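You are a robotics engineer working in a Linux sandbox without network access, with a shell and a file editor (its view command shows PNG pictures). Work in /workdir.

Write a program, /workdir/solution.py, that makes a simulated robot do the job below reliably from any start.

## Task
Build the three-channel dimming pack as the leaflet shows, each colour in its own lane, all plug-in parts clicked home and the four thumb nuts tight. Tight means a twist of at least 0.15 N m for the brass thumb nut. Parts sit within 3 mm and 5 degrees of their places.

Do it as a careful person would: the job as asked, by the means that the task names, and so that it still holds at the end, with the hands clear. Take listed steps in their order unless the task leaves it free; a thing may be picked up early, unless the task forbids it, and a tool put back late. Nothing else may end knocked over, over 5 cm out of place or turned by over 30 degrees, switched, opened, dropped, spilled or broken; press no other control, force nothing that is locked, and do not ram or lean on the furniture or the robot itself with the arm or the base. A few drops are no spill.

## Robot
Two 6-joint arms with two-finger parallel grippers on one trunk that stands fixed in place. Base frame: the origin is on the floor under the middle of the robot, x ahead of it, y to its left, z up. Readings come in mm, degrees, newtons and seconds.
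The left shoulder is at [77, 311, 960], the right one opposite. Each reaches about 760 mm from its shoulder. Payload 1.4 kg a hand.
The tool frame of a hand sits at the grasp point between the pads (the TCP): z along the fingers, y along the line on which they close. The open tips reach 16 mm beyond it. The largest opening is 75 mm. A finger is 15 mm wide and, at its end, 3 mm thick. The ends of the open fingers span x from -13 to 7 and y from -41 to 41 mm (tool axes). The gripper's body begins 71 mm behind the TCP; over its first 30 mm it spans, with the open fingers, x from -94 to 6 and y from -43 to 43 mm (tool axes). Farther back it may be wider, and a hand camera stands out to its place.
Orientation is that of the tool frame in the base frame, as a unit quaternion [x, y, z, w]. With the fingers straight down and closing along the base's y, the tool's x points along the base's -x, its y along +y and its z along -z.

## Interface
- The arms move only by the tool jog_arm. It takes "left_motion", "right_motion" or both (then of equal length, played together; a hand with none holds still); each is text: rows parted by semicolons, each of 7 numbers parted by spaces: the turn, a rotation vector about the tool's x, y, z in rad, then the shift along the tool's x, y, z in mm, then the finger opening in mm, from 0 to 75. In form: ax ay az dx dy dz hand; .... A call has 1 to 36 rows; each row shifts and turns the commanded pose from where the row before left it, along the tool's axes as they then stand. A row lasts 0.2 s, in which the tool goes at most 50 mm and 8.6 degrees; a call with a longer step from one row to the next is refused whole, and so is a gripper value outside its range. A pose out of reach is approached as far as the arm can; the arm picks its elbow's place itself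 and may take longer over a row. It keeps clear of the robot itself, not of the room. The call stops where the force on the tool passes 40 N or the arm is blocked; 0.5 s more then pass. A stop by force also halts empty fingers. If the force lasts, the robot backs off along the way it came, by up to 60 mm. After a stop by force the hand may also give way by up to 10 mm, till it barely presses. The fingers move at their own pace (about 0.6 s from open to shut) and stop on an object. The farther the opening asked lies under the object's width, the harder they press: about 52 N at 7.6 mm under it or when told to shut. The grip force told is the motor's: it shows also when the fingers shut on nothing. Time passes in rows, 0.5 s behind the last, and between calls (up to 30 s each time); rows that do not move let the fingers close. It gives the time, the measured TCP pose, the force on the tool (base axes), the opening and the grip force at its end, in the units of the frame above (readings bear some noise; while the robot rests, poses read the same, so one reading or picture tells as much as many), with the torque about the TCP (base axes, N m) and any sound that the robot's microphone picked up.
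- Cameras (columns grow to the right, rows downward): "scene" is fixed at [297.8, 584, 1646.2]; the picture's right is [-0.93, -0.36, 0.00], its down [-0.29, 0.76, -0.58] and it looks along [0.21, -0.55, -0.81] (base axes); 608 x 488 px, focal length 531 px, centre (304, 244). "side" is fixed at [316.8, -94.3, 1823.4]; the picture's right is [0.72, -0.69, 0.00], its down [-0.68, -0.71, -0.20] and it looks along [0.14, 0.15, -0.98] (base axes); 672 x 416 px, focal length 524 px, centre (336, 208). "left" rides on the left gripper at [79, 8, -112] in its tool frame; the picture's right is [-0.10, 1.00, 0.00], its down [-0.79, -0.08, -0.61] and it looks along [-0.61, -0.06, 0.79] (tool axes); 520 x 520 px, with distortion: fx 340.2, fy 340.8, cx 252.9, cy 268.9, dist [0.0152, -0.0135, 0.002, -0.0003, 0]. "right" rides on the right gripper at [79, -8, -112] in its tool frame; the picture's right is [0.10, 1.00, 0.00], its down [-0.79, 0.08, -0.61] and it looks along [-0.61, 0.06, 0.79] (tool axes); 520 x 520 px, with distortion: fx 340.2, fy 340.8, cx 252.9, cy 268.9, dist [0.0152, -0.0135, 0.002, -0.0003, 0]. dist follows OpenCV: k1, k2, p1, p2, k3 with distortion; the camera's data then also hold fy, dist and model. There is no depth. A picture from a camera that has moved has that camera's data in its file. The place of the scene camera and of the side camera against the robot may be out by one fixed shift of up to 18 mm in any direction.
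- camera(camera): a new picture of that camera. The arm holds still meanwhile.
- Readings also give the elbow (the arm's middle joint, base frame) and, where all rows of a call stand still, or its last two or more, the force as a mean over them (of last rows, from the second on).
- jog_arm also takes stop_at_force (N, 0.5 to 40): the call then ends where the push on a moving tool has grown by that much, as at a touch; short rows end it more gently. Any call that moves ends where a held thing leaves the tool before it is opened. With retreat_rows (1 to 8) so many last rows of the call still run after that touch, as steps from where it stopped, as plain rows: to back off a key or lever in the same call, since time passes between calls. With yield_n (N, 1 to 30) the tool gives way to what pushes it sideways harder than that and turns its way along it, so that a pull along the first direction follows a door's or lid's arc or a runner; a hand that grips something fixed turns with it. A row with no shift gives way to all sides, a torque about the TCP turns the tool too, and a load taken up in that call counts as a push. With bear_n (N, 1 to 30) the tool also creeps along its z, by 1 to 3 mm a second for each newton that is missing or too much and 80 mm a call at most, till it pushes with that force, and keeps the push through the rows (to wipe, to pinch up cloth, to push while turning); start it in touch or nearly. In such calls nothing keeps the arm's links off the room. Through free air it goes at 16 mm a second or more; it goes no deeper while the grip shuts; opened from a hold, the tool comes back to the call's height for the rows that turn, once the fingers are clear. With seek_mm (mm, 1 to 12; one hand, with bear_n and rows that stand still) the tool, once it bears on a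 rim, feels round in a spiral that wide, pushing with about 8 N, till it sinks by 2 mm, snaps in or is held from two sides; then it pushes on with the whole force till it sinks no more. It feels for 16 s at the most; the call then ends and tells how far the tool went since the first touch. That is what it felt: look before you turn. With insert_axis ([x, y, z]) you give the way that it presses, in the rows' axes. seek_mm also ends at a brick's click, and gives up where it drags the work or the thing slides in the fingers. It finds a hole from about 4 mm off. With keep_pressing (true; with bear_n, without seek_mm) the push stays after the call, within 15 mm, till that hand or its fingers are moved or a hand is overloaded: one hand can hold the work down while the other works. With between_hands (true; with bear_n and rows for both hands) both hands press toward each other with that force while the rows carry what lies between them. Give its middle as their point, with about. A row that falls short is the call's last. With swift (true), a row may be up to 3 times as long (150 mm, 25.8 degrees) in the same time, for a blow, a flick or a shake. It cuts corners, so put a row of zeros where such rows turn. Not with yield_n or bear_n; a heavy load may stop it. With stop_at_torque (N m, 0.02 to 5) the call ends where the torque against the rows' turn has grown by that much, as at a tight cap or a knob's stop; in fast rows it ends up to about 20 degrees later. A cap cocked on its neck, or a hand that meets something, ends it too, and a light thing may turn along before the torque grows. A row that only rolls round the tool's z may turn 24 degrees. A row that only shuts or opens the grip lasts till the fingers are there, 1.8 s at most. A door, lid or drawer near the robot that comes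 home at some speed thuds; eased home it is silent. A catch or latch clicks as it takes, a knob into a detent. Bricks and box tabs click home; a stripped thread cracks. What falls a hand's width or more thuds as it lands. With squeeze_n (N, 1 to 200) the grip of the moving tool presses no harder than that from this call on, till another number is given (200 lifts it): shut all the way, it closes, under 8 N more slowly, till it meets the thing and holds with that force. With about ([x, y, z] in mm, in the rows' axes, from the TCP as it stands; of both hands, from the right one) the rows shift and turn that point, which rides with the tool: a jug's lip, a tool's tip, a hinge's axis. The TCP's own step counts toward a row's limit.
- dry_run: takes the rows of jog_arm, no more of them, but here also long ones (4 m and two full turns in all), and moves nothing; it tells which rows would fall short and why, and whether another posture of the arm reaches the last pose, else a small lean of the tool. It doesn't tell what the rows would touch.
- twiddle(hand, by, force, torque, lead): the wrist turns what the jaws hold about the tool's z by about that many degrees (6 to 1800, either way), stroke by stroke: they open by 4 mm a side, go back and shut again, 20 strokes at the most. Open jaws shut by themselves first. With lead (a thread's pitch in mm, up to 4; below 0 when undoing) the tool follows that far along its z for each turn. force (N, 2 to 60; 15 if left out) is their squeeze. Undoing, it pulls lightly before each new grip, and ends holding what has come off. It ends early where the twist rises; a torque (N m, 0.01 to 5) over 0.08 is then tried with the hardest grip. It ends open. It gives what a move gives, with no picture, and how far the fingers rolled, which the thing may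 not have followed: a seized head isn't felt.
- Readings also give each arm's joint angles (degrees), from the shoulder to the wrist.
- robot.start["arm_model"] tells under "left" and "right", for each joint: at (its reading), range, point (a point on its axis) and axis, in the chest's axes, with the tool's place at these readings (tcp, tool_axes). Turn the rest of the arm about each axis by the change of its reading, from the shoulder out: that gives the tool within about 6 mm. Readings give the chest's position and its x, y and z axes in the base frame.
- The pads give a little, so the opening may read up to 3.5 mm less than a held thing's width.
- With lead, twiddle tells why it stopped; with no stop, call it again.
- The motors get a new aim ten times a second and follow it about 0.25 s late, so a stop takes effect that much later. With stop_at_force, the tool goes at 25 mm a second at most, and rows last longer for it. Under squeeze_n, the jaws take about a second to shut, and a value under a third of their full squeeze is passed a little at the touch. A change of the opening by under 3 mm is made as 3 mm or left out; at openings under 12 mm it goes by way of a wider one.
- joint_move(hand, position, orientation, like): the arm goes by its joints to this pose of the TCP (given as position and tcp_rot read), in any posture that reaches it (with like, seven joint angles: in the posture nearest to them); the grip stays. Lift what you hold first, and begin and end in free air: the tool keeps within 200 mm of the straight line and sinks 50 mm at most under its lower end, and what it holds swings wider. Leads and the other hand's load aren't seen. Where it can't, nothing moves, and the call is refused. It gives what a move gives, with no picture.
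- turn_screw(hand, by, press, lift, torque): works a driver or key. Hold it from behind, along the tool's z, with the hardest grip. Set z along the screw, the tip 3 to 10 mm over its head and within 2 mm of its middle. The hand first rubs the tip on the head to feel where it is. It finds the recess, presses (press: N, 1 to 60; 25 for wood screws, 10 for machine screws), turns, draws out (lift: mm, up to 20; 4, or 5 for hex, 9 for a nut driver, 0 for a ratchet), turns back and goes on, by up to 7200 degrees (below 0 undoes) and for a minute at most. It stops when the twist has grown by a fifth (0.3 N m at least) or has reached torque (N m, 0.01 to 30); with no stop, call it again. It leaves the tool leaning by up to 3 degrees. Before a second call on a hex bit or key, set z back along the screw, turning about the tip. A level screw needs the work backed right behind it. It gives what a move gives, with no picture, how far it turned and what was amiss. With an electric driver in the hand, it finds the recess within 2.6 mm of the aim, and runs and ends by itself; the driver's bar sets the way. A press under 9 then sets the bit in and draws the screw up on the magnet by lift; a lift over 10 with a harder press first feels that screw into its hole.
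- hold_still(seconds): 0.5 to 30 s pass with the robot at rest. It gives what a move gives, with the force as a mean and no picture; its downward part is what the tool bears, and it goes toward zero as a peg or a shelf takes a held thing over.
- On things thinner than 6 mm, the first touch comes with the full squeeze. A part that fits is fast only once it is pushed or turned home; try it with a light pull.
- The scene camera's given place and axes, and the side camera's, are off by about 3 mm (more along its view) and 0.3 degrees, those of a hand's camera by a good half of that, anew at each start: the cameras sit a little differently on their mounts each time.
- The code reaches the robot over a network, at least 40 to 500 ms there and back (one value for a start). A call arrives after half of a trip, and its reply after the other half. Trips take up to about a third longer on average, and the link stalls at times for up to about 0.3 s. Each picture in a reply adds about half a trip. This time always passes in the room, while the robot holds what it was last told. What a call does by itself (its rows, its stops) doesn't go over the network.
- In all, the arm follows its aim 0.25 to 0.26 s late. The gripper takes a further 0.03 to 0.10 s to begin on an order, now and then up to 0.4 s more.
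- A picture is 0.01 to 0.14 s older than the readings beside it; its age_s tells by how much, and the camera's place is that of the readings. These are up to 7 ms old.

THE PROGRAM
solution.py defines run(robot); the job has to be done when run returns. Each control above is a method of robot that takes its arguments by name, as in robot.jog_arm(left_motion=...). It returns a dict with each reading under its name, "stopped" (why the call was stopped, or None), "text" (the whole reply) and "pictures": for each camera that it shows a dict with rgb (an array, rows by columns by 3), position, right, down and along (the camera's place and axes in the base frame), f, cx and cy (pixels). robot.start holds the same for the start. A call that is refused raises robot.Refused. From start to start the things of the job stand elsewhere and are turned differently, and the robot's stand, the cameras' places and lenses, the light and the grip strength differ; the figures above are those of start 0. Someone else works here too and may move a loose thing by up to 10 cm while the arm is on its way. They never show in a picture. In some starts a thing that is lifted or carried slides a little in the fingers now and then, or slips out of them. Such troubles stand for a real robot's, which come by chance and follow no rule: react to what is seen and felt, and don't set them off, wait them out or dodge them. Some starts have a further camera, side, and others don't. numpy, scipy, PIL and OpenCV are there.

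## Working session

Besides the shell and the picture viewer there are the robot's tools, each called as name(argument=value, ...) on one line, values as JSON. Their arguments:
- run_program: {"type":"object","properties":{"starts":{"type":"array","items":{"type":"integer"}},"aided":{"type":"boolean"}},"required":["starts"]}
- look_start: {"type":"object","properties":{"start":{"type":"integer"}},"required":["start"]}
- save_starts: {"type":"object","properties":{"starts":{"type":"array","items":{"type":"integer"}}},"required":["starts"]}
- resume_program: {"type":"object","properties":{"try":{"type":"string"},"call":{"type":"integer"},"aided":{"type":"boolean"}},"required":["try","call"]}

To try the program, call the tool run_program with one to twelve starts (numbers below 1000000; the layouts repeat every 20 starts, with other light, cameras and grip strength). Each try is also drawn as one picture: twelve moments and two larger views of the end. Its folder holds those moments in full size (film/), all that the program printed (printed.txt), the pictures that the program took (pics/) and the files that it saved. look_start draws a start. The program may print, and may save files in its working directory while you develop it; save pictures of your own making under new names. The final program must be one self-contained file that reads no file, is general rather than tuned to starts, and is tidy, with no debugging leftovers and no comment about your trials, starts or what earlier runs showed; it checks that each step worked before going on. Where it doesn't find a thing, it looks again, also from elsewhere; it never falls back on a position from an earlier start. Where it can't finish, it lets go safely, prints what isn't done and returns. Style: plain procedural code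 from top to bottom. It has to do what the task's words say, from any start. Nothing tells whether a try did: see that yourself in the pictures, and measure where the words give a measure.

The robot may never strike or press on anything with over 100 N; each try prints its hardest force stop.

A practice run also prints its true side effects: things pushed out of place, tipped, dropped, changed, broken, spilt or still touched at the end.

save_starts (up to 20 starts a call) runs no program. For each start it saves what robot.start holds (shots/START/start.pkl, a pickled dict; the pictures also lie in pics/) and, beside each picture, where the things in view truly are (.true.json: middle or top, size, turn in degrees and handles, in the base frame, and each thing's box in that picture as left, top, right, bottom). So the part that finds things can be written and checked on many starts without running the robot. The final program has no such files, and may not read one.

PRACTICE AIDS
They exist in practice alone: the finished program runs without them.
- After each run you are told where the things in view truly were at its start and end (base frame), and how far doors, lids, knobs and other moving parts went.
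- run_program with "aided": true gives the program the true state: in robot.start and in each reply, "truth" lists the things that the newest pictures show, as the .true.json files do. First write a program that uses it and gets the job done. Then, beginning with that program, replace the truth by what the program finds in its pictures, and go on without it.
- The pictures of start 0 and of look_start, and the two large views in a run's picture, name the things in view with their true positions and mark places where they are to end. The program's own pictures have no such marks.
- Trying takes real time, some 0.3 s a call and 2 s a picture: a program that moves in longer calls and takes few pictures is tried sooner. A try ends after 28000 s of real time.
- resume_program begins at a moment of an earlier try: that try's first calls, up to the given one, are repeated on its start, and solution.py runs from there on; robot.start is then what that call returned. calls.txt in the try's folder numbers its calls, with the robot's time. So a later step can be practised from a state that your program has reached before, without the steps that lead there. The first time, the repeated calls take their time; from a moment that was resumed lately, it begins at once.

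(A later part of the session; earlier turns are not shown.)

run_program(starts=[166,177,169,176,180,181,183,185,187,191,192,199])

```text
start 166: the program ran to its end; ended at 2376 s after 1466 calls; force stops 1, the hardest at 40 N; side effects: none; picture: runs/045_start166/film.png
truly, at the start (base frame, mm): black face plate middle [526.0, -303.0, 778.0], turned -90.0 degrees; white outlet module middle [559.0, 273.0, 767.0], turned -90.0 degrees; white outlet module middle [559.0, 203.0, 767.0], turned -90.0 degrees; white outlet module middle [559.0, 133.0, 767.0], turned -90.0 degrees; yellow fuse middle [597.0, 352.0, 751.0], turned 165.0 degrees; yellow fuse middle [506.0, 240.0, 757.0], turned 13.0 degrees; yellow fuse middle [494.0, 133.0, 762.0], turned -90.0 degrees; red dimmer module middle [443.0, 114.0, 766.0], turned 42.0 degrees; green dimmer module middle [372.0, 15.0, 766.0], turned 135.0 degrees; blue dimmer module middle [284.0, 331.0, 755.0], turned 70.0 degrees; brass thumb nut middle [380.0, 259.0, 757.0], turned 141.0 degrees; brass thumb nut middle [309.0, 134.0, 757.0], turned 72.0 degrees; brass thumb nut middle [363.0, 103.0, 757.0], turned -40.0 degrees; brass thumb nut middle [281.0, 211.0, 746.0], turned -178.0 degrees; red lamp lens middle [324.0, -409.0, 758.0], turned -103.0 degrees; green lamp lens middle [432.0, -351.0, 758.0], turned -156.0 degrees
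truly, at the end (base frame, mm): black face plate middle [495.0, -41.0, 802.0], turned -89.0 degrees; white outlet module middle [533.0, -102.0, 777.0], turned -89.0 degrees; white outlet module middle [532.0, -40.0, 777.0], turned -90.0 degrees; white outlet module middle [532.0, 22.0, 777.0], turned -90.0 degrees; yellow fuse middle [497.0, -102.0, 771.0], turned -89.0 degrees; yellow fuse middle [496.0, -40.0, 771.0], turned -89.0 degrees; yellow fuse middle [496.0, 22.0, 771.0], turned -90.0 degrees; red dimmer module middle [460.0, 22.0, 783.0], turned -90.0 degrees; green dimmer module middle [460.0, -40.0, 783.0], turned -90.0 degrees; blue dimmer module middle [461.0, -102.0, 783.0], turned 91.0 degrees; brass thumb nut middle [443.0, -144.0, 796.0], turned 112.0 degrees; brass thumb nut middle [549.0, -143.0, 796.0], turned 172.0 degrees; brass thumb nut middle [547.0, 63.0, 796.0], turned -26.0 degrees; brass thumb nut middle [441.0, 62.0, 796.0], turned -164.0 degrees; red lamp lens middle [495.0, 21.0, 797.0], turned -63.0 degrees; green lamp lens middle [496.0, -41.0, 797.0], turned -74.0 degrees

start 177: the program ran to its end; ended at 2231 s after 1518 calls; force stops 0; side effects: none; picture: runs/045_start177/film.png
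truly, at the start (base frame, mm): black face plate middle [476.0, -203.0, 778.0], turned -90.0 degrees; white outlet module middle [509.0, 373.0, 767.0], turned -90.0 degrees; white outlet module middle [509.0, 303.0, 767.0], turned -90.0 degrees; white outlet module middle [509.0, 233.0, 767.0], turned -90.0 degrees; yellow fuse middle [347.0, 370.0, 757.0], turned 124.0 degrees; yellow fuse middle [474.0, 237.0, 757.0], turned 79.0 degrees; yellow fuse middle [423.0, 228.0, 757.0], turned 41.0 degrees; red dimmer module middle [394.0, 303.0, 766.0], turned 153.0 degrees; green dimmer module middle [374.0, 233.0, 774.0], turned -90.0 degrees; blue dimmer module middle [247.0, 148.0, 766.0], turned -111.0 degrees; brass thumb nut middle [454.0, 393.0, 757.0], turned -68.0 degrees; brass thumb nut middle [261.0, 308.0, 757.0], turned 163.0 degrees; brass thumb nut middle [331.0, 251.0, 757.0], turned 93.0 degrees; brass thumb nut middle [277.0, 228.0, 757.0], turned -64.0 degrees; red lamp lens middle [334.0, -187.0, 758.0], turned -90.0 degrees; green lamp lens middle [318.0, -320.0, 758.0], turned -144.0 degrees
truly, at the end (base frame, mm): black face plate middle [450.0, 60.0, 802.0], turned -90.0 degrees; white outlet module middle [486.0, -3.0, 777.0], turned -90.0 degrees; white outlet module middle [486.0, 59.0, 776.0], turned -90.0 degrees; white outlet module middle [486.0, 121.0, 777.0], turned -90.0 degrees; yellow fuse middle [450.0, -3.0, 771.0], turned -91.0 degrees; yellow fuse middle [450.0, 59.0, 771.0], turned 89.0 degrees; yellow fuse middle [450.0, 121.0, 771.0], turned -90.0 degrees; red dimmer module middle [414.0, 121.0, 783.0], turned 89.0 degrees; green dimmer module middle [414.0, 59.0, 783.0], turned -90.0 degrees; blue dimmer module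 middle [414.0, -3.0, 783.0], turned -90.0 degrees; brass thumb nut middle [395.0, -44.0, 796.0], turned -112.0 degrees; brass thumb nut middle [396.0, 162.0, 796.0], turned -142.0 degrees; brass thumb nut middle [502.0, 162.0, 796.0], turned 128.0 degrees; brass thumb nut middle [501.0, -44.0, 796.0], turned -37.0 degrees; red lamp lens middle [451.0, 122.0, 797.0], turned 133.0 degrees; green lamp lens middle [451.0, 60.0, 797.0], turned 48.0 degrees

start 169: the program ran to its end; ended at 2593 s after 1742 calls; force stops 1, the hardest at 42 N; side effects: none; picture: runs/045_start169/film.png
truly, at the start (base frame, mm): black face plate middle [476.0, -353.0, 778.0], turned -90.0 degrees; white outlet module middle [604.0, 226.0, 757.0], turned 1.0 degrees; white outlet module middle [386.0, 64.0, 767.0], turned 49.0 degrees; white outlet module middle [508.0, 57.0, 767.0], turned 174.0 degrees; yellow fuse middle [342.0, 298.0, 746.0], turned 161.0 degrees; yellow fuse middle [519.0, 107.0, 757.0], turned -41.0 degrees; yellow fuse middle [457.0, 95.0, 757.0], turned -52.0 degrees; red dimmer module middle [398.0, 168.0, 766.0], turned -170.0 degrees; green dimmer module middle [286.0, -99.0, 766.0], turned -62.0 degrees; blue dimmer module middle [225.0, 288.0, 756.0], turned 178.0 degrees; brass thumb nut middle [496.0, 293.0, 749.0], turned -108.0 degrees; brass thumb nut middle [235.0, 140.0, 751.0], turned -59.0 degrees; brass thumb nut middle [274.0, 186.0, 757.0], turned 96.0 degrees; brass thumb nut middle [329.0, 100.0, 757.0], turned -164.0 degrees; red lamp lens middle [275.0, -470.0, 758.0], turned 152.0 degrees; green lamp lens middle [314.0, -398.0, 758.0], turned -81.0 degrees
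truly, at the end (base frame, mm): black face plate middle [449.0, -90.0, 802.0], turned -90.0 degrees; white outlet module middle [486.0, -152.0, 777.0], turned -90.0 degrees; white outlet module middle [486.0, -28.0, 777.0], turned -90.0 degrees; white outlet module middle [485.0, -90.0, 777.0], turned 90.0 degrees; yellow fuse middle [450.0, -90.0, 771.0], turned -90.0 degrees; yellow fuse middle [449.0, -28.0, 771.0], turned -90.0 degrees; red dimmer module middle [414.0, -29.0, 783.0], turned 90.0 degrees; blue dimmer module middle [414.0, -152.0, 783.0], turned 90.0 degrees; brass thumb nut middle [396.0, -193.0, 796.0], turned 45.0 degrees; brass thumb nut middle [395.0, 13.0, 796.0], turned 96.0 degrees; brass thumb nut middle [502.0, -193.0, 796.0], turned -167.0 degrees; brass thumb nut middle [501.0, 13.0, 796.0], turned -129.0 degrees; red lamp lens middle [450.0, -28.0, 797.0], turned -103.0 degrees; green lamp lens middle [450.0, -90.0, 797.0], turned -16.0 degrees; blue lamp lens middle [450.0, -152.0, 797.0], turned -61.0 degrees; red knob middle [414.0, -29.0, 802.0], turned 104.0 degrees
Setback: the dimmer did not go home

start 176: the program ran to its end; ended at 2570 s after 1549 calls; force stops 0; side effects: none; picture: runs/045_start176/film.png
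truly, at the start (base frame, mm): black face plate middle [576.0, -253.0, 778.0], turned -90.0 degrees; white outlet module middle [706.0, 351.0, 754.0], turned 92.0 degrees; white outlet module middle [420.0, 32.0, 767.0], turned -87.0 degrees; white outlet module middle [559.0, 163.0, 767.0], turned 51.0 degrees; yellow fuse middle [329.0, 322.0, 751.0], turned 171.0 degrees; yellow fuse middle [411.0, 95.0, 757.0], turned 4.0 degrees; yellow fuse middle [573.0, 277.0, 757.0], turned 86.0 degrees; red dimmer module middle [474.0, 253.0, 774.0], turned -90.0 degrees; green dimmer module middle [532.0, 275.0, 766.0], turned -83.0 degrees; blue dimmer module middle [457.0, 399.0, 762.0], turned 53.0 degrees; brass thumb nut middle [541.0, 326.0, 757.0], turned -101.0 degrees; brass thumb nut middle [350.0, 244.0, 757.0], turned -167.0 degrees; brass thumb nut middle [416.0, 195.0, 757.0], turned -152.0 degrees; brass thumb nut middle [399.0, 137.0, 757.0], turned -90.0 degrees; red lamp lens middle [388.0, -284.0, 758.0], turned 160.0 degrees; green lamp lens middle [398.0, -324.0, 758.0], turned -123.0 degrees
truly, at the end (base frame, mm): black face plate middle [547.0, 16.0, 802.0], turned -89.0 degrees; white outlet module middle [584.0, -46.0, 777.0], turned 91.0 degrees; white outlet module middle [582.0, 78.0, 777.0], turned -89.0 degrees; white outlet module middle [583.0, 16.0, 776.0], turned -89.0 degrees; yellow fuse middle [548.0, -46.0, 772.0], turned -90.0 degrees; yellow fuse middle [546.0, 77.0, 771.0], turned 91.0 degrees; yellow fuse middle [547.0, 15.0, 771.0], turned 91.0 degrees; red dimmer module middle [510.0, 77.0, 783.0], turned -90.0 degrees; green dimmer module middle [511.0, 14.0, 784.0], turned -89.0 degrees; blue dimmer module middle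 [512.0, -47.0, 783.0], turned -89.0 degrees; brass thumb nut middle [494.0, -88.0, 796.0], turned -107.0 degrees; brass thumb nut middle [492.0, 118.0, 796.0], turned -127.0 degrees; brass thumb nut middle [600.0, -87.0, 796.0], turned 52.0 degrees; brass thumb nut middle [598.0, 119.0, 796.0], turned -145.0 degrees; red lamp lens middle [547.0, 78.0, 797.0], turned -38.0 degrees; green lamp lens middle [548.0, 16.0, 797.0], turned -76.0 degrees
Setback: the fingers missed the fuse

start 180: the program ran to its end; ended at 3582 s after 2020 calls; force stops 0; side effects: none; picture: runs/045_start180/film.png
truly, at the start (base frame, mm): black face plate middle [626.0, -253.0, 778.0], turned -90.0 degrees; white outlet module middle [659.0, 323.0, 767.0], turned -90.0 degrees; white outlet module middle [659.0, 253.0, 767.0], turned -90.0 degrees; white outlet module middle [659.0, 183.0, 767.0], turned -90.0 degrees; yellow fuse middle [438.0, 337.0, 757.0], turned -103.0 degrees; yellow fuse middle [575.0, 227.0, 757.0], turned -4.0 degrees; yellow fuse middle [558.0, 192.0, 757.0], turned -33.0 degrees; red dimmer module middle [524.0, 253.0, 774.0], turned -90.0 degrees; green dimmer module middle [477.0, 67.0, 766.0], turned -111.0 degrees; blue dimmer module middle [577.0, 335.0, 766.0], turned 29.0 degrees; brass thumb nut middle [465.0, 394.0, 752.0], turned 0.0 degrees; brass thumb nut middle [396.0, 158.0, 757.0], turned 123.0 degrees; brass thumb nut middle [484.0, 193.0, 757.0], turned -63.0 degrees; brass thumb nut middle [382.0, 202.0, 746.0], turned -27.0 degrees; red lamp lens middle [494.0, -311.0, 758.0], turned 68.0 degrees; green lamp lens middle [426.0, -346.0, 758.0], turned -166.0 degrees
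truly, at the end (base frame, mm): black face plate middle [598.0, 11.0, 802.0], turned -89.0 degrees; white outlet module middle [636.0, -50.0, 777.0], turned 91.0 degrees; white outlet module middle [635.0, 12.0, 777.0], turned -89.0 degrees; white outlet module middle [633.0, 74.0, 776.0], turned -88.0 degrees; yellow fuse middle [600.0, -51.0, 771.0], turned -89.0 degrees; yellow fuse middle [599.0, 11.0, 771.0], turned 91.0 degrees; yellow fuse middle [597.0, 73.0, 771.0], turned 91.0 degrees; red dimmer module middle [561.0, 73.0, 783.0], turned -89.0 degrees; green dimmer module middle [563.0, 11.0, 783.0], turned -89.0 degrees; blue dimmer module middle [564.0, -51.0, 783.0], turned 91.0 degrees; brass thumb nut middle [547.0, -93.0, 796.0], turned 28.0 degrees; brass thumb nut middle [653.0, -90.0, 796.0], turned 147.0 degrees; brass thumb nut middle [648.0, 116.0, 796.0], turned -118.0 degrees; brass thumb nut middle [542.0, 113.0, 796.0], turned -39.0 degrees; red lamp lens middle [598.0, 73.0, 797.0], turned -46.0 degrees; green lamp lens middle [599.0, 11.0, 797.0], turned 126.0 degrees
Setback: no yellow nut was found
Setback: no yellow nut was found
Setback: no yellow nut was found
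Setback: no yellow nut was found
Setback: no yellow nut was found
Setback: no yellow nut was found

start 181: the program ran to its end; ended at 2446 s after 1526 calls; force stops 0; side effects: none; picture: runs/045_start181/film.png
truly, at the start (base frame, mm): black face plate middle [476.0, -253.0, 778.0], turned -90.0 degrees; white outlet module middle [509.0, 323.0, 767.0], turned -90.0 degrees; white outlet module middle [509.0, 253.0, 767.0], turned -90.0 degrees; white outlet module middle [330.0, 84.0, 767.0], turned 33.0 degrees; yellow fuse middle [317.0, 319.0, 757.0], turned 120.0 degrees; yellow fuse middle [328.0, 38.0, 757.0], turned 0.0 degrees; yellow fuse middle [443.0, 158.0, 757.0], turned -139.0 degrees; red dimmer module middle [510.0, 173.0, 766.0], turned 117.0 degrees; green dimmer module middle [401.0, 197.0, 766.0], turned 106.0 degrees; blue dimmer module middle [219.0, 326.0, 760.0], turned -162.0 degrees; brass thumb nut middle [436.0, 397.0, 752.0], turned -1.0 degrees; brass thumb nut middle [231.0, 173.0, 746.0], turned -158.0 degrees; brass thumb nut middle [214.0, 234.0, 746.0], turned -50.0 degrees; brass thumb nut middle [304.0, 187.0, 757.0], turned 67.0 degrees; red lamp lens middle [359.0, -228.0, 758.0], turned -153.0 degrees; green lamp lens middle [383.0, -364.0, 758.0], turned 31.0 degrees
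truly, at the end (base frame, mm): black face plate middle [448.0, 11.0, 802.0], turned -90.0 degrees; white outlet module middle [485.0, -51.0, 777.0], turned -90.0 degrees; white outlet module middle [484.0, 11.0, 776.0], turned -89.0 degrees; white outlet module middle [484.0, 73.0, 776.0], turned 91.0 degrees; yellow fuse middle [449.0, -51.0, 771.0], turned 91.0 degrees; yellow fuse middle [448.0, 11.0, 771.0], turned -90.0 degrees; red dimmer module middle [412.0, 73.0, 783.0], turned -89.0 degrees; green dimmer module middle [412.0, 11.0, 783.0], turned 91.0 degrees; blue dimmer module middle [413.0, -51.0, 783.0], turned 91.0 degrees; brass thumb nut middle [395.0, -92.0, 796.0], turned -120.0 degrees; brass thumb nut middle [501.0, -91.0, 796.0], turned -10.0 degrees; brass thumb nut middle [393.0, 114.0, 796.0], turned -66.0 degrees; brass thumb nut middle [499.0, 115.0, 796.0], turned 92.0 degrees; red lamp lens middle [449.0, 73.0, 797.0], turned -2.0 degrees; green lamp lens middle [449.0, 11.0, 797.0], turned 96.0 degrees; blue lamp lens middle [449.0, -51.0, 797.0], turned -28.0 degrees
Setback: the outlet is no longer there

start 183: the program ran to its end; ended at 2386 s after 1642 calls; force stops 1, the hardest at 40 N; side effects: none; picture: runs/045_start183/film.png
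truly, at the start (base frame, mm): black face plate middle [576.0, -353.0, 778.0], turned -90.0 degrees; white outlet module middle [569.0, 231.0, 767.0], turned -160.0 degrees; white outlet module middle [480.0, 186.0, 767.0], turned -167.0 degrees; white outlet module middle [593.0, 74.0, 767.0], turned -170.0 degrees; yellow fuse middle [397.0, 223.0, 757.0], turned 36.0 degrees; yellow fuse middle [560.0, 127.0, 757.0], turned -76.0 degrees; yellow fuse middle [562.0, 185.0, 757.0], turned -108.0 degrees; red dimmer module middle [495.0, 103.0, 766.0], turned -60.0 degrees; green dimmer module middle [424.0, -48.0, 766.0], turned -40.0 degrees; blue dimmer module middle [307.0, 286.0, 763.0], turned 56.0 degrees; brass thumb nut middle [457.0, 245.0, 757.0], turned 176.0 degrees; brass thumb nut middle [347.0, 86.0, 757.0], turned 119.0 degrees; brass thumb nut middle [451.0, 11.0, 757.0], turned 40.0 degrees; brass thumb nut middle [330.0, 3.0, 746.0], turned -178.0 degrees; red lamp lens middle [375.0, -379.0, 758.0], turned -163.0 degrees; green lamp lens middle [420.0, -444.0, 758.0], turned 52.0 degrees
truly, at the end (base frame, mm): black face plate middle [543.0, -93.0, 802.0], turned -90.0 degrees; white outlet module middle [580.0, -154.0, 777.0], turned -90.0 degrees; white outlet module middle [580.0, -92.0, 777.0], turned 90.0 degrees; white outlet module middle [580.0, -30.0, 777.0], turned -90.0 degrees; yellow fuse middle [544.0, -92.0, 771.0], turned 90.0 degrees; yellow fuse middle [544.0, -30.0, 771.0], turned 90.0 degrees; yellow fuse middle [544.0, -154.0, 771.0], turned 90.0 degrees; red dimmer module middle [508.0, -30.0, 783.0], turned -90.0 degrees; green dimmer module middle [508.0, -92.0, 783.0], turned -90.0 degrees; blue dimmer module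 middle [508.0, -154.0, 783.0], turned 90.0 degrees; brass thumb nut middle [490.0, -195.0, 796.0], turned 65.0 degrees; brass thumb nut middle [489.0, 11.0, 796.0], turned 102.0 degrees; brass thumb nut middle [595.0, 11.0, 796.0], turned -114.0 degrees; brass thumb nut middle [596.0, -195.0, 796.0], turned -128.0 degrees; red lamp lens middle [544.0, -31.0, 797.0], turned -25.0 degrees; green lamp lens middle [544.0, -93.0, 797.0], turned 4.0 degrees

start 185: the program ran to its end; ended at 2204 s after 1448 calls; force stops 0; side effects: none; picture: runs/045_start185/film.png
truly, at the start (base frame, mm): black face plate middle [476.0, -353.0, 778.0], turned -90.0 degrees; white outlet module middle [509.0, 223.0, 767.0], turned -90.0 degrees; white outlet module middle [509.0, 153.0, 767.0], turned -90.0 degrees; white outlet module middle [477.0, 90.0, 767.0], turned -157.0 degrees; yellow fuse middle [249.0, 223.0, 757.0], turned -3.0 degrees; yellow fuse middle [467.0, 190.0, 757.0], turned 100.0 degrees; yellow fuse middle [413.0, 103.0, 757.0], turned -127.0 degrees; red dimmer module middle [310.0, -101.0, 766.0], turned 158.0 degrees; green dimmer module middle [374.0, 83.0, 774.0], turned -90.0 degrees; blue dimmer module middle [418.0, 308.0, 754.0], turned -158.0 degrees; brass thumb nut middle [400.0, 208.0, 757.0], turned 28.0 degrees; brass thumb nut middle [250.0, 120.0, 757.0], turned 148.0 degrees; brass thumb nut middle [260.0, 36.0, 757.0], turned 72.0 degrees; brass thumb nut middle [307.0, 95.0, 757.0], turned -111.0 degrees; red lamp lens middle [299.0, -349.0, 758.0], turned -90.0 degrees; green lamp lens middle [291.0, -395.0, 758.0], turned -136.0 degrees
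truly, at the end (base frame, mm): black face plate middle [445.0, -91.0, 802.0], turned -90.0 degrees; white outlet module middle [483.0, -154.0, 776.0], turned -90.0 degrees; white outlet module middle [482.0, -92.0, 777.0], turned -90.0 degrees; white outlet module middle [482.0, -30.0, 777.0], turned -90.0 degrees; yellow fuse middle [447.0, -154.0, 771.0], turned -90.0 degrees; yellow fuse middle [447.0, -92.0, 771.0], turned 90.0 degrees; yellow fuse middle [447.0, -30.0, 771.0], turned 89.0 degrees; red dimmer module middle [411.0, -30.0, 783.0], turned -90.0 degrees; green dimmer module middle [411.0, -92.0, 783.0], turned -90.0 degrees; blue dimmer module middle [411.0, -154.0, 783.0], turned 90.0 degrees; brass thumb nut middle [393.0, -195.0, 796.0], turned 165.0 degrees; brass thumb nut middle [393.0, 11.0, 796.0], turned 66.0 degrees; brass thumb nut middle [499.0, -195.0, 796.0], turned -24.0 degrees; brass thumb nut middle [499.0, 11.0, 796.0], turned -114.0 degrees; red lamp lens middle [447.0, -29.0, 797.0], turned -100.0 degrees; green lamp lens middle [446.0, -91.0, 797.0], turned -56.0 degrees

start 187: the program ran to its end; ended at 2264 s after 1490 calls; force stops 1, the hardest at 40 N; side effects: none; picture: runs/045_start187/film.png
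truly, at the start (base frame, mm): black face plate middle [476.0, -303.0, 778.0], turned -90.0 degrees; white outlet module middle [548.0, 100.0, 767.0], turned 170.0 degrees; white outlet module middle [485.0, 130.0, 767.0], turned 27.0 degrees; white outlet module middle [311.0, -17.0, 767.0], turned -63.0 degrees; yellow fuse middle [308.0, 320.0, 757.0], turned -107.0 degrees; yellow fuse middle [408.0, 120.0, 757.0], turned 88.0 degrees; yellow fuse middle [402.0, 184.0, 757.0], turned -60.0 degrees; red dimmer module middle [316.0, 44.0, 766.0], turned 163.0 degrees; green dimmer module middle [374.0, 133.0, 774.0], turned -90.0 degrees; blue dimmer module middle [404.0, 320.0, 766.0], turned 75.0 degrees; brass thumb nut middle [335.0, 262.0, 757.0], turned 86.0 degrees; brass thumb nut middle [233.0, 65.0, 749.0], turned 131.0 degrees; brass thumb nut middle [231.0, 243.0, 746.0], turned -108.0 degrees; brass thumb nut middle [273.0, 135.0, 757.0], turned -1.0 degrees; red lamp lens middle [287.0, -283.0, 758.0], turned -179.0 degrees; green lamp lens middle [299.0, -361.0, 758.0], turned -90.0 degrees
truly, at the end (base frame, mm): black face plate middle [448.0, -40.0, 802.0], turned -90.0 degrees; white outlet module middle [485.0, -101.0, 777.0], turned 90.0 degrees; white outlet module middle [484.0, 23.0, 777.0], turned 90.0 degrees; white outlet module middle [485.0, -39.0, 776.0], turned -89.0 degrees; yellow fuse middle [449.0, -102.0, 771.0], turned 90.0 degrees; yellow fuse middle [448.0, 22.0, 771.0], turned -90.0 degrees; yellow fuse middle [449.0, -40.0, 771.0], turned 90.0 degrees; red dimmer module middle [412.0, 22.0, 783.0], turned -90.0 degrees; green dimmer module middle [413.0, -40.0, 783.0], turned -90.0 degrees; brass thumb nut middle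 [394.0, 63.0, 796.0], turned 129.0 degrees; brass thumb nut middle [501.0, -142.0, 796.0], turned -67.0 degrees; brass thumb nut middle [395.0, -143.0, 796.0], turned -43.0 degrees; brass thumb nut middle [500.0, 64.0, 796.0], turned 72.0 degrees; red lamp lens middle [449.0, 22.0, 797.0], turned -72.0 degrees; green lamp lens middle [449.0, -40.0, 797.0], turned 175.0 degrees; blue lamp lens middle [449.0, -102.0, 797.0], turned 118.0 degrees

start 191: the program ran to its end; ended at 2148 s after 1449 calls; force stops 1, the hardest at 42 N; side effects: none; picture: runs/045_start191/film.png
truly, at the start (base frame, mm): black face plate middle [576.0, -253.0, 778.0], turned -90.0 degrees; white outlet module middle [609.0, 323.0, 767.0], turned -90.0 degrees; white outlet module middle [609.0, 253.0, 767.0], turned -90.0 degrees; white outlet module middle [609.0, 183.0, 767.0], turned -90.0 degrees; yellow fuse middle [498.0, 380.0, 757.0], turned -74.0 degrees; yellow fuse middle [563.0, 241.0, 757.0], turned 39.0 degrees; yellow fuse middle [492.0, 205.0, 757.0], turned -169.0 degrees; red dimmer module middle [502.0, 274.0, 766.0], turned 164.0 degrees; green dimmer module middle [388.0, 55.0, 766.0], turned 18.0 degrees; blue dimmer module middle [385.0, 416.0, 763.0], turned -3.0 degrees; brass thumb nut middle [429.0, 368.0, 757.0], turned -42.0 degrees; brass thumb nut middle [348.0, 247.0, 757.0], turned 146.0 degrees; brass thumb nut middle [443.0, 216.0, 757.0], turned -159.0 degrees; brass thumb nut middle [388.0, 141.0, 757.0], turned -180.0 degrees; red lamp lens middle [476.0, -212.0, 758.0], turned 11.0 degrees; green lamp lens middle [373.0, -271.0, 758.0], turned 28.0 degrees
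truly, at the end (base frame, mm): black face plate middle [550.0, 13.0, 802.0], turned -89.0 degrees; white outlet module middle [589.0, -48.0, 777.0], turned -89.0 degrees; white outlet module middle [587.0, 14.0, 777.0], turned -89.0 degrees; white outlet module middle [587.0, 76.0, 777.0], turned -89.0 degrees; yellow fuse middle [552.0, -48.0, 771.0], turned 91.0 degrees; yellow fuse middle [552.0, 14.0, 771.0], turned 91.0 degrees; yellow fuse middle [551.0, 76.0, 771.0], turned 90.0 degrees; red dimmer module middle [515.0, 75.0, 783.0], turned -90.0 degrees; green dimmer module middle [516.0, 13.0, 783.0], turned -89.0 degrees; blue dimmer module middle [516.0, -49.0, 783.0], turned -89.0 degrees; brass thumb nut middle [499.0, -90.0, 796.0], turned -46.0 degrees; brass thumb nut middle [496.0, 116.0, 796.0], turned 100.0 degrees; brass thumb nut middle [605.0, -89.0, 796.0], turned -154.0 degrees; brass thumb nut middle [602.0, 117.0, 796.0], turned -72.0 degrees; red lamp lens middle [550.0, 75.0, 797.0], turned 69.0 degrees; green lamp lens middle [551.0, 13.0, 797.0], turned -89.0 degrees

start 192: the program ran to its end; ended at 2626 s after 1497 calls; force stops 1, the hardest at 40 N; side effects: none; picture: runs/045_start192/film.png
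truly, at the start (base frame, mm): black face plate middle [476.0, -353.0, 778.0], turned -90.0 degrees; white outlet module middle [457.0, 275.0, 767.0], turned 46.0 degrees; white outlet module middle [325.0, -7.0, 767.0], turned -98.0 degrees; white outlet module middle [509.0, 83.0, 767.0], turned -90.0 degrees; yellow fuse middle [348.0, 257.0, 757.0], turned 81.0 degrees; yellow fuse middle [444.0, 153.0, 762.0], turned -90.0 degrees; yellow fuse middle [444.0, 69.0, 757.0], turned -22.0 degrees; red dimmer module middle [364.0, 65.0, 766.0], turned -32.0 degrees; green dimmer module middle [306.0, -233.0, 766.0], turned -72.0 degrees; blue dimmer module middle [305.0, 268.0, 766.0], turned 90.0 degrees; brass thumb nut middle [279.0, -37.0, 757.0], turned -163.0 degrees; brass thumb nut middle [317.0, 57.0, 757.0], turned -48.0 degrees; brass thumb nut middle [255.0, 193.0, 757.0], turned 4.0 degrees; brass thumb nut middle [235.0, 87.0, 751.0], turned -104.0 degrees; red lamp lens middle [326.0, -361.0, 758.0], turned -110.0 degrees; green lamp lens middle [312.0, -310.0, 758.0], turned 61.0 degrees
truly, at the end (base frame, mm): black face plate middle [447.0, -91.0, 802.0], turned -89.0 degrees; white outlet module middle [484.0, -152.0, 777.0], turned 91.0 degrees; white outlet module middle [483.0, -28.0, 777.0], turned -89.0 degrees; white outlet module middle [483.0, -90.0, 777.0], turned 91.0 degrees; yellow fuse middle [448.0, -152.0, 771.0], turned 91.0 degrees; red dimmer module middle [411.0, -29.0, 783.0], turned -89.0 degrees; blue dimmer module middle [412.0, -153.0, 783.0], turned 91.0 degrees; brass thumb nut middle [501.0, -193.0, 796.0], turned -58.0 degrees; brass thumb nut middle [498.0, 13.0, 796.0], turned -4.0 degrees; brass thumb nut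 middle [395.0, -194.0, 796.0], turned 97.0 degrees; brass thumb nut middle [392.0, 12.0, 796.0], turned -93.0 degrees; red lamp lens middle [447.0, -29.0, 797.0], turned -20.0 degrees; green lamp lens middle [448.0, -91.0, 797.0], turned 118.0 degrees; blue lamp lens middle [449.0, -153.0, 797.0], turned 20.0 degrees; red knob middle [411.0, -29.0, 802.0], turned 159.0 degrees; green knob middle [411.0, -91.0, 802.0], turned -118.0 degrees

start 199: the program ran to its end; ended at 2513 s after 1492 calls; force stops 0; side effects: none; picture: runs/045_start199/film.png
truly, at the start (base frame, mm): black face plate middle [426.0, -253.0, 778.0], turned -90.0 degrees; white outlet module middle [459.0, 323.0, 767.0], turned -90.0 degrees; white outlet module middle [459.0, 253.0, 767.0], turned -90.0 degrees; white outlet module middle [425.0, 181.0, 767.0], turned -23.0 degrees; yellow fuse middle [228.0, 398.0, 751.0], turned 36.0 degrees; yellow fuse middle [241.0, 18.0, 757.0], turned -77.0 degrees; yellow fuse middle [254.0, 82.0, 757.0], turned 118.0 degrees; red dimmer module middle [363.0, 159.0, 766.0], turned -95.0 degrees; green dimmer module middle [392.0, 250.0, 766.0], turned -180.0 degrees; blue dimmer module middle [355.0, 347.0, 766.0], turned 116.0 degrees; brass thumb nut middle [184.0, 331.0, 749.0], turned -65.0 degrees; brass thumb nut middle [222.0, 130.0, 757.0], turned -124.0 degrees; brass thumb nut middle [292.0, 232.0, 757.0], turned -161.0 degrees; brass thumb nut middle [204.0, 204.0, 757.0], turned -115.0 degrees; red lamp lens middle [247.0, -218.0, 758.0], turned -28.0 degrees; green lamp lens middle [316.0, -356.0, 758.0], turned 50.0 degrees
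truly, at the end (base frame, mm): black face plate middle [399.0, 9.0, 802.0], turned -90.0 degrees; white outlet module middle [436.0, -52.0, 777.0], turned -90.0 degrees; white outlet module middle [435.0, 9.0, 776.0], turned -90.0 degrees; white outlet module middle [435.0, 71.0, 777.0], turned 90.0 degrees; yellow fuse middle [400.0, -53.0, 771.0], turned 90.0 degrees; yellow fuse middle [399.0, 71.0, 771.0], turned -90.0 degrees; red dimmer module middle [363.0, 71.0, 783.0], turned 90.0 degrees; green dimmer module middle [363.0, 9.0, 783.0], turned -90.0 degrees; blue dimmer module middle [364.0, -53.0, 783.0], turned -90.0 degrees; brass thumb nut middle [346.0, -94.0, 796.0], turned -45.0 degrees; brass thumb nut middle [452.0, -94.0, 796.0], turned -102.0 degrees; brass thumb nut middle [451.0, 112.0, 796.0], turned -52.0 degrees; brass thumb nut middle [345.0, 112.0, 796.0], turned 146.0 degrees; red lamp lens middle [400.0, 71.0, 797.0], turned -175.0 degrees; green lamp lens middle [400.0, 9.0, 797.0], turned 101.0 degrees; blue lamp lens middle [400.0, -53.0, 797.0], turned 55.0 degrees
Setback: the fuse is no longer there
Setback: the left arm was stopped: stopped in row 4 (left hand): the held thing left the tool; the commanded pose is now the measured one
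```

```bash
cd /workdir; grep -c "ALL DONE" runs/045_*/log.txt | tr '\n' ' '; echo; grep -H "NOT DONE\|CRASH\|crack\|thud" runs/045_*/log.txt | cut -c1-200; for s in 166 169 183 187 191 192; do echo == $s; grep -B1 -A1 "!!.*stopped" runs/045_start$s/log.txt | cut -c1-190 | head -8; done; echo; grep -n "TROUBLE\|CK .*DONE" runs/045_start180/log.txt | cut -c1-140 | sed -n 14,34p
```

```text
runs/045_start166/log.txt:1 runs/045_start169/log.txt:1 runs/045_start176/log.txt:1 runs/045_start177/log.txt:1 runs/045_start180/log.txt:1 runs/045_start181/log.txt:1 runs/045_start183/log.txt:1 runs/045_start185/log.txt:1 runs/045_start187/log.txt:1 runs/045_start191/log.txt:1 runs/045_start192/log.txt:1 runs/045_start199/log.txt:1 
== 166
[850 c573 v156]   LANDED fuse [ 0.21 -0.33  4.02 -0.54  0.13 -0.13] aim [0. 0.] tips 13.5
[850 c574 v156]   !! jog_arm stopped in row 5 (right hand): the force on the tool passed its limit at 40 N (the readings are from after the stop); the commanded pose is now the measured one 
[852 c574 v156]     press 23 J2 6.7 snap
== 169
[962 c689 v183]     press 37 J2 11.3 
[962 c690 v183]   !! jog_arm stopped in row 8 (right hand): the arm was blocked; the commanded pose is now the measured one []
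[965 c690 v183]     press 44 J2 13.6 
[965 c691 v183]   !! jog_arm stopped in row 7 (right hand): the force on the tool passed its limit at 42 N (the readings are from after the stop); the commanded pose is now the measured one 
[966 c691 v183]     press 52 J2 15.8 
== 183
[611 c465 v136]   LANDED outlet [-0.04  0.77  3.76  0.49  0.06 -0.32] aim [0. 0.] tips 16.2
[611 c466 v136]   !! jog_arm stopped in row 5 (right hand): the force on the tool passed its limit at 40 N (the readings are from after the stop); the commanded pose is now the measured one 
[612 c466 v136]     press 22 J2 6.8 snap
== 187
[848 c613 v179]   LANDED fuse [ 0.08  0.35  2.96 -0.09 -0.05  0.14] aim [0. 0.] tips 12.5
[848 c614 v179]   !! jog_arm stopped in row 5 (right hand): the force on the tool passed its limit at 40 N (the readings are from after the stop); the commanded pose is now the measured one 
[849 c614 v179]     press 23 J2 6.8 snap
== 191
[759 c588 v154]     press 35 J2 11.3 
[759 c589 v154]   !! jog_arm stopped in row 7 (right hand): the force on the tool passed its limit at 42 N (the readings are from after the stop); the commanded pose is now the measured one 
[761 c589 v154]     press 42 J2 13.6 snap
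--
[2123 c1430 v357]     drag 59 of 140 F 5.5 L 9.0 [-1.51  5.46  2.67  0.96  0.07  0.59]
[2123 c1431 v357]   !! jog_arm stopped in row 3 (left hand): the arm was blocked; the commanded pose is now the measured one []
[2125 c1431 v357]     drag 74 of 140 F 4.5 L 9.0 [-1.67  6.09 -0.31  1.48  0.09  0.71]
== 192
[525 c319 v96]   LANDED outlet [ 0.19 -0.11  4.89  0.1  -0.07  0.23] aim [0. 0.] tips 13.9
[525 c320 v96]   !! jog_arm stopped in row 4 (right hand): the force on the tool passed its limit at 40 N (the readings are from after the stop); the commanded pose is now the measured one [
[527 c320 v96]     press 22 J2 6.8 snap

418:[1240 c772 v211] CK 772 DONE fit_part dimmer blue rss 261 cpu 59
436:[1290 c803 v219] CK 803 DONE fit_part plate black rss 261 cpu 60
504:[1519 c906 v239] CK 906 DONE fit_part nut yellow rss 261 cpu 63
574:[1748 c1008 v260] CK 1008 DONE fit_part nut yellow rss 261 cpu 66
635:[1956 c1097 v279] CK 1097 DONE fit_part nut yellow rss 261 cpu 69
654:[2171 c1217 v321] TROUBLE no yellow nut was found
663:[2298 c1293 v350] TROUBLE no yellow nut was found
672:[2431 c1371 v380] TROUBLE no yellow nut was found
681:[2559 c1447 v409] TROUBLE no yellow nut was found
690:[2685 c1523 v438] TROUBLE no yellow nut was found
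699:[2812 c1599 v467] TROUBLE no yellow nut was found
770:[3124 c1753 v510] CK 1753 DONE fit_part nut yellow rss 283 cpu 108
798:[3197 c1792 v522] CK 1792 DONE fit_part lens red rss 283 cpu 111
828:[3264 c1830 v534] CK 1830 DONE fit_part lens green rss 283 cpu 114
856:[3326 c1869 v545] CK 1869 DONE fit_part lens blue rss 283 cpu 116
885:[3397 c1908 v556] CK 1908 DONE fit_part knob red rss 283 cpu 119
910:[3462 c1945 v566] CK 1945 DONE fit_part knob green rss 283 cpu 122
935:[3514 c1979 v576] CK 1979 DONE fit_part knob blue rss 283 cpu 125
961:[3573 c2015 v579] CK 2015 DONE put_case_back  rss 283 cpu 125
963:[3582 c2020 v579] CK 2020 DONE withdraw  rss 283 cpu 125
```

```bash
cd /workdir; cat src/68_stock.py
```

```text
# ---------------------------------------------------------------------------------------------------- keeping stock

QUANTITIES = dict(outlet=3, fuse=3, dimmer=1, nut=4, lens=1, knob=1)


def parts_of(name, colour=None):
    return [part for part in state['parts'] if part['kind'] == name and colour in (None, part['colour'])]


def loose(parts):
    return [part for part in parts if not part.get('fitted')]


def fitted_at(seat):
    """The part that has been fitted at a seat of the case, or None."""
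    place = state['case'] @ seat
    return next((part for part in state['parts'] if part.get('fitted') and apart(part['pose'], place) < 3), None)


def forget(part):
    state['parts'] = [other for other in state['parts'] if other is not part]


def kinds_in(colour):
    return [name for name in KINDS if colour in KINDS[name]['colours']]


def missing(colour):
    """The kinds of which a part of this colour has not been found."""
    return [name for name in kinds_in(colour) if len(parts_of(name, colour)) < QUANTITIES[name]]


def forget_the_moved(views):
    """Forgets the loose parts whose places show empty in more than one close view."""
    for part in loose(state['parts']):
        close = [view for view in views if apart(view['camera'], part['pose']) < 380]
        if part['kind'] in KINDS and close:
            points, others = carry(part['pose'], .5 * KINDS[part['kind']]['body']), blockers_of(part)
            seen = np.concatenate([labels_at(view, colour_labels(view), points)[in_sight(view, points, others)]
                                   for view in close])
            if (seen != HIDDEN).sum() > max(1.6 * len(points), 12 * (seen == 1 + COLOURS.index(part['colour'])).sum()):
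                #D log('  GONE',brief(part))
                forget(part)


def nearer_hand(point):
    return min(HANDS, key=lambda hand: np.linalg.norm(SHOULDER[hand] - point))


def close_views(hand, point, angles=((-55, 40), (0, 10), (55, 40)), distance=195):
    take_turn(hand)
    heading = bearing(hand, point)
    views = [look_at(hand, point, heading + turn * DEG, slant * DEG, distance) for turn, slant in angles]
    return [view for view in views if view]


def examine(colour, point, names):
    """Identifies a part from close by, with more views of its top where it could lie either way."""
    hand = nearer_hand(point)
    views = close_views(hand, point)
    forget_the_moved(views)
    part = identify(views, colour, point, names)
    for turn in (0, 180, 90, 270):
        if not part or part['score'] < -.15 or part['lead'] > .1 and part['score'] > .3:
            break
        top = part['pose'][:3, 2]
        view = look_at(hand, part['pose'][:3, 3], math.atan2(-top[1], -top[0]) + turn * DEG, 55 * DEG, 195)
        views += [view] if view else []
        part = identify(views, colour, part['pose'][:3, 3], names) or part
    #D log('  examined',part and brief(part),len(views),'views')
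    return dict(part, examined=True) if part and part['score'] > 0 else None


def look_closely(part):
    """What a close look makes of a part that is only roughly known; None if nothing is there."""
    if part.get('examined'):
        return part
    forget(part)
    colour = part['colour']
    names = [name for name in kinds_in(colour) if name in missing(colour) or loose(parts_of(name, colour))]
    found = examine(colour, part['pose'][:3, 3], [part['kind']] if part.get('staged') else names)
    if found and found['kind'] not in missing(colour):
        surplus = loose(parts_of(found['kind'], colour))
        forget(min(surplus, key=lambda other: (other.get('examined', False), other['score'])))
    if found:
        state['parts'].append(dict(part, **found))
        return state['parts'][-1]


def take_stock(views, spots):
    """Adds the parts that are not known yet and lie at one of the spots."""
    for closely in (False, True):
        for colour, point in spots(views)[:12 if closely else 40]:
            taken = any(np.linalg.norm(part['pose'][:3, 3] - point) < 13 for part in state['parts'])
            names = missing(colour)
            if names and not taken:
                part = examine(colour, point, names) if closely else identify(views, colour, point, names)
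                if part and (closely or part['score'] > .25 and (part['lead'] > .1 or part['kind'] != 'dimmer')):
                    state['parts'].append(part)
                    #D log('  found',brief(part))
        if not any(map(missing, COLOURS)):
            return


def guess_plate(view):
    """Poses that the plate may have, judged by its red and blue rings."""
    eye, rings, guesses = view['camera'][:3, 3], {'red': [], 'blue': []}, []
    for colour in rings:
        mask = np.uint8(colour_labels(view) == 1 + COLOURS.index(colour))
        for outline in cv2.findContours(mask, cv2.RETR_LIST, cv2.CHAIN_APPROX_NONE)[0]:
            points = on_level(view, outline[:, 0], BOARD_Z + 15)
            radii = np.linalg.norm(points - points.mean(0), axis=1)
            if 13 < radii.mean() < 26 and radii.std() < 2.5:
                rings[colour].append(points.mean(0))
    for red, blue in itertools.product(*rings.values()):
        if 100 < np.linalg.norm(red - blue) < 155:
            middle = eye + ((red + blue) / 2 - eye) * 2 * LANES[0] / np.linalg.norm(red - blue)
            guesses.append(frame(middle, about(2, math.atan2(blue[0] - red[0], red[1] - blue[1]))) @ frame([35, 0, 0]))
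    return guesses


def find_plate(views):
    fits = [fit_edges([view], PLATE, guess, prior, (), reaches, tries) for view in views for guess in guess_plate(view)
            for prior, reaches, tries in ((spread(4, 1), (10, 4, 2.5), 30), (spread(8, (6, 10, 2)), (24, 6, 2.5), 150))]
    fit = max(fits, key=lambda fit: fit['match'] * min(fit['count'] / 300, 1), default=None)
    if fit and fit['match'] > .5:
        state['parts'].append(dict(kind='plate', colour='black', shape=PLATE, pose=fit['pose'], resting=False))
        state['rack'] = state['rack'] or [carry(inverse(state['station']) @ fit['pose'], block(132, 232, -20, -3))]
        #D log('  found',brief(state['parts'][-1]),fit['match'],fit['count'])


def survey(hand, spots):
    take_turn(hand)
    views = []
    for x, y, turn, slant in spots:
        point = carry(state['station'], [[x, y, -MAT_DROP]])[0]
        views.append(look_at(hand, point, bearing(hand, point) + turn * DEG, slant * DEG, 300))
    return [view for view in views if view]


def search():
    """Looks over the whole mat with both hands, and into the case if something is still missing then."""
    near, far = ((-165, -45, 25), (-165, 45, 25), (-70, 0, 5)), ((50, -35, 30), (50, 35, 30))
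    views = survey('right', [(x, y, turn, slant) for y in (-330, -170) for x, turn, slant in near + far[:1]])
    views += survey('left', [(x, y, turn, slant) for y in (0, 170, 340) for x, turn, slant in near + far * (y > 0)])
    if not parts_of('plate'):
        find_plate(views)
    forget_the_moved(views)
    take_stock(views, spots_on_table)
    if state['counted'] and (any(map(missing, COLOURS)) or not parts_of('plate')):
        middle = state['case'][:3, 3]
        views = close_views(nearer_hand(middle), middle, ((-60, 25), (0, 5), (0, 35), (60, 25)), 290)
        if not parts_of('plate'):
            find_plate(views)
        take_stock(views, spots_in_case)
    state['counted'] = len(state['parts'])
```

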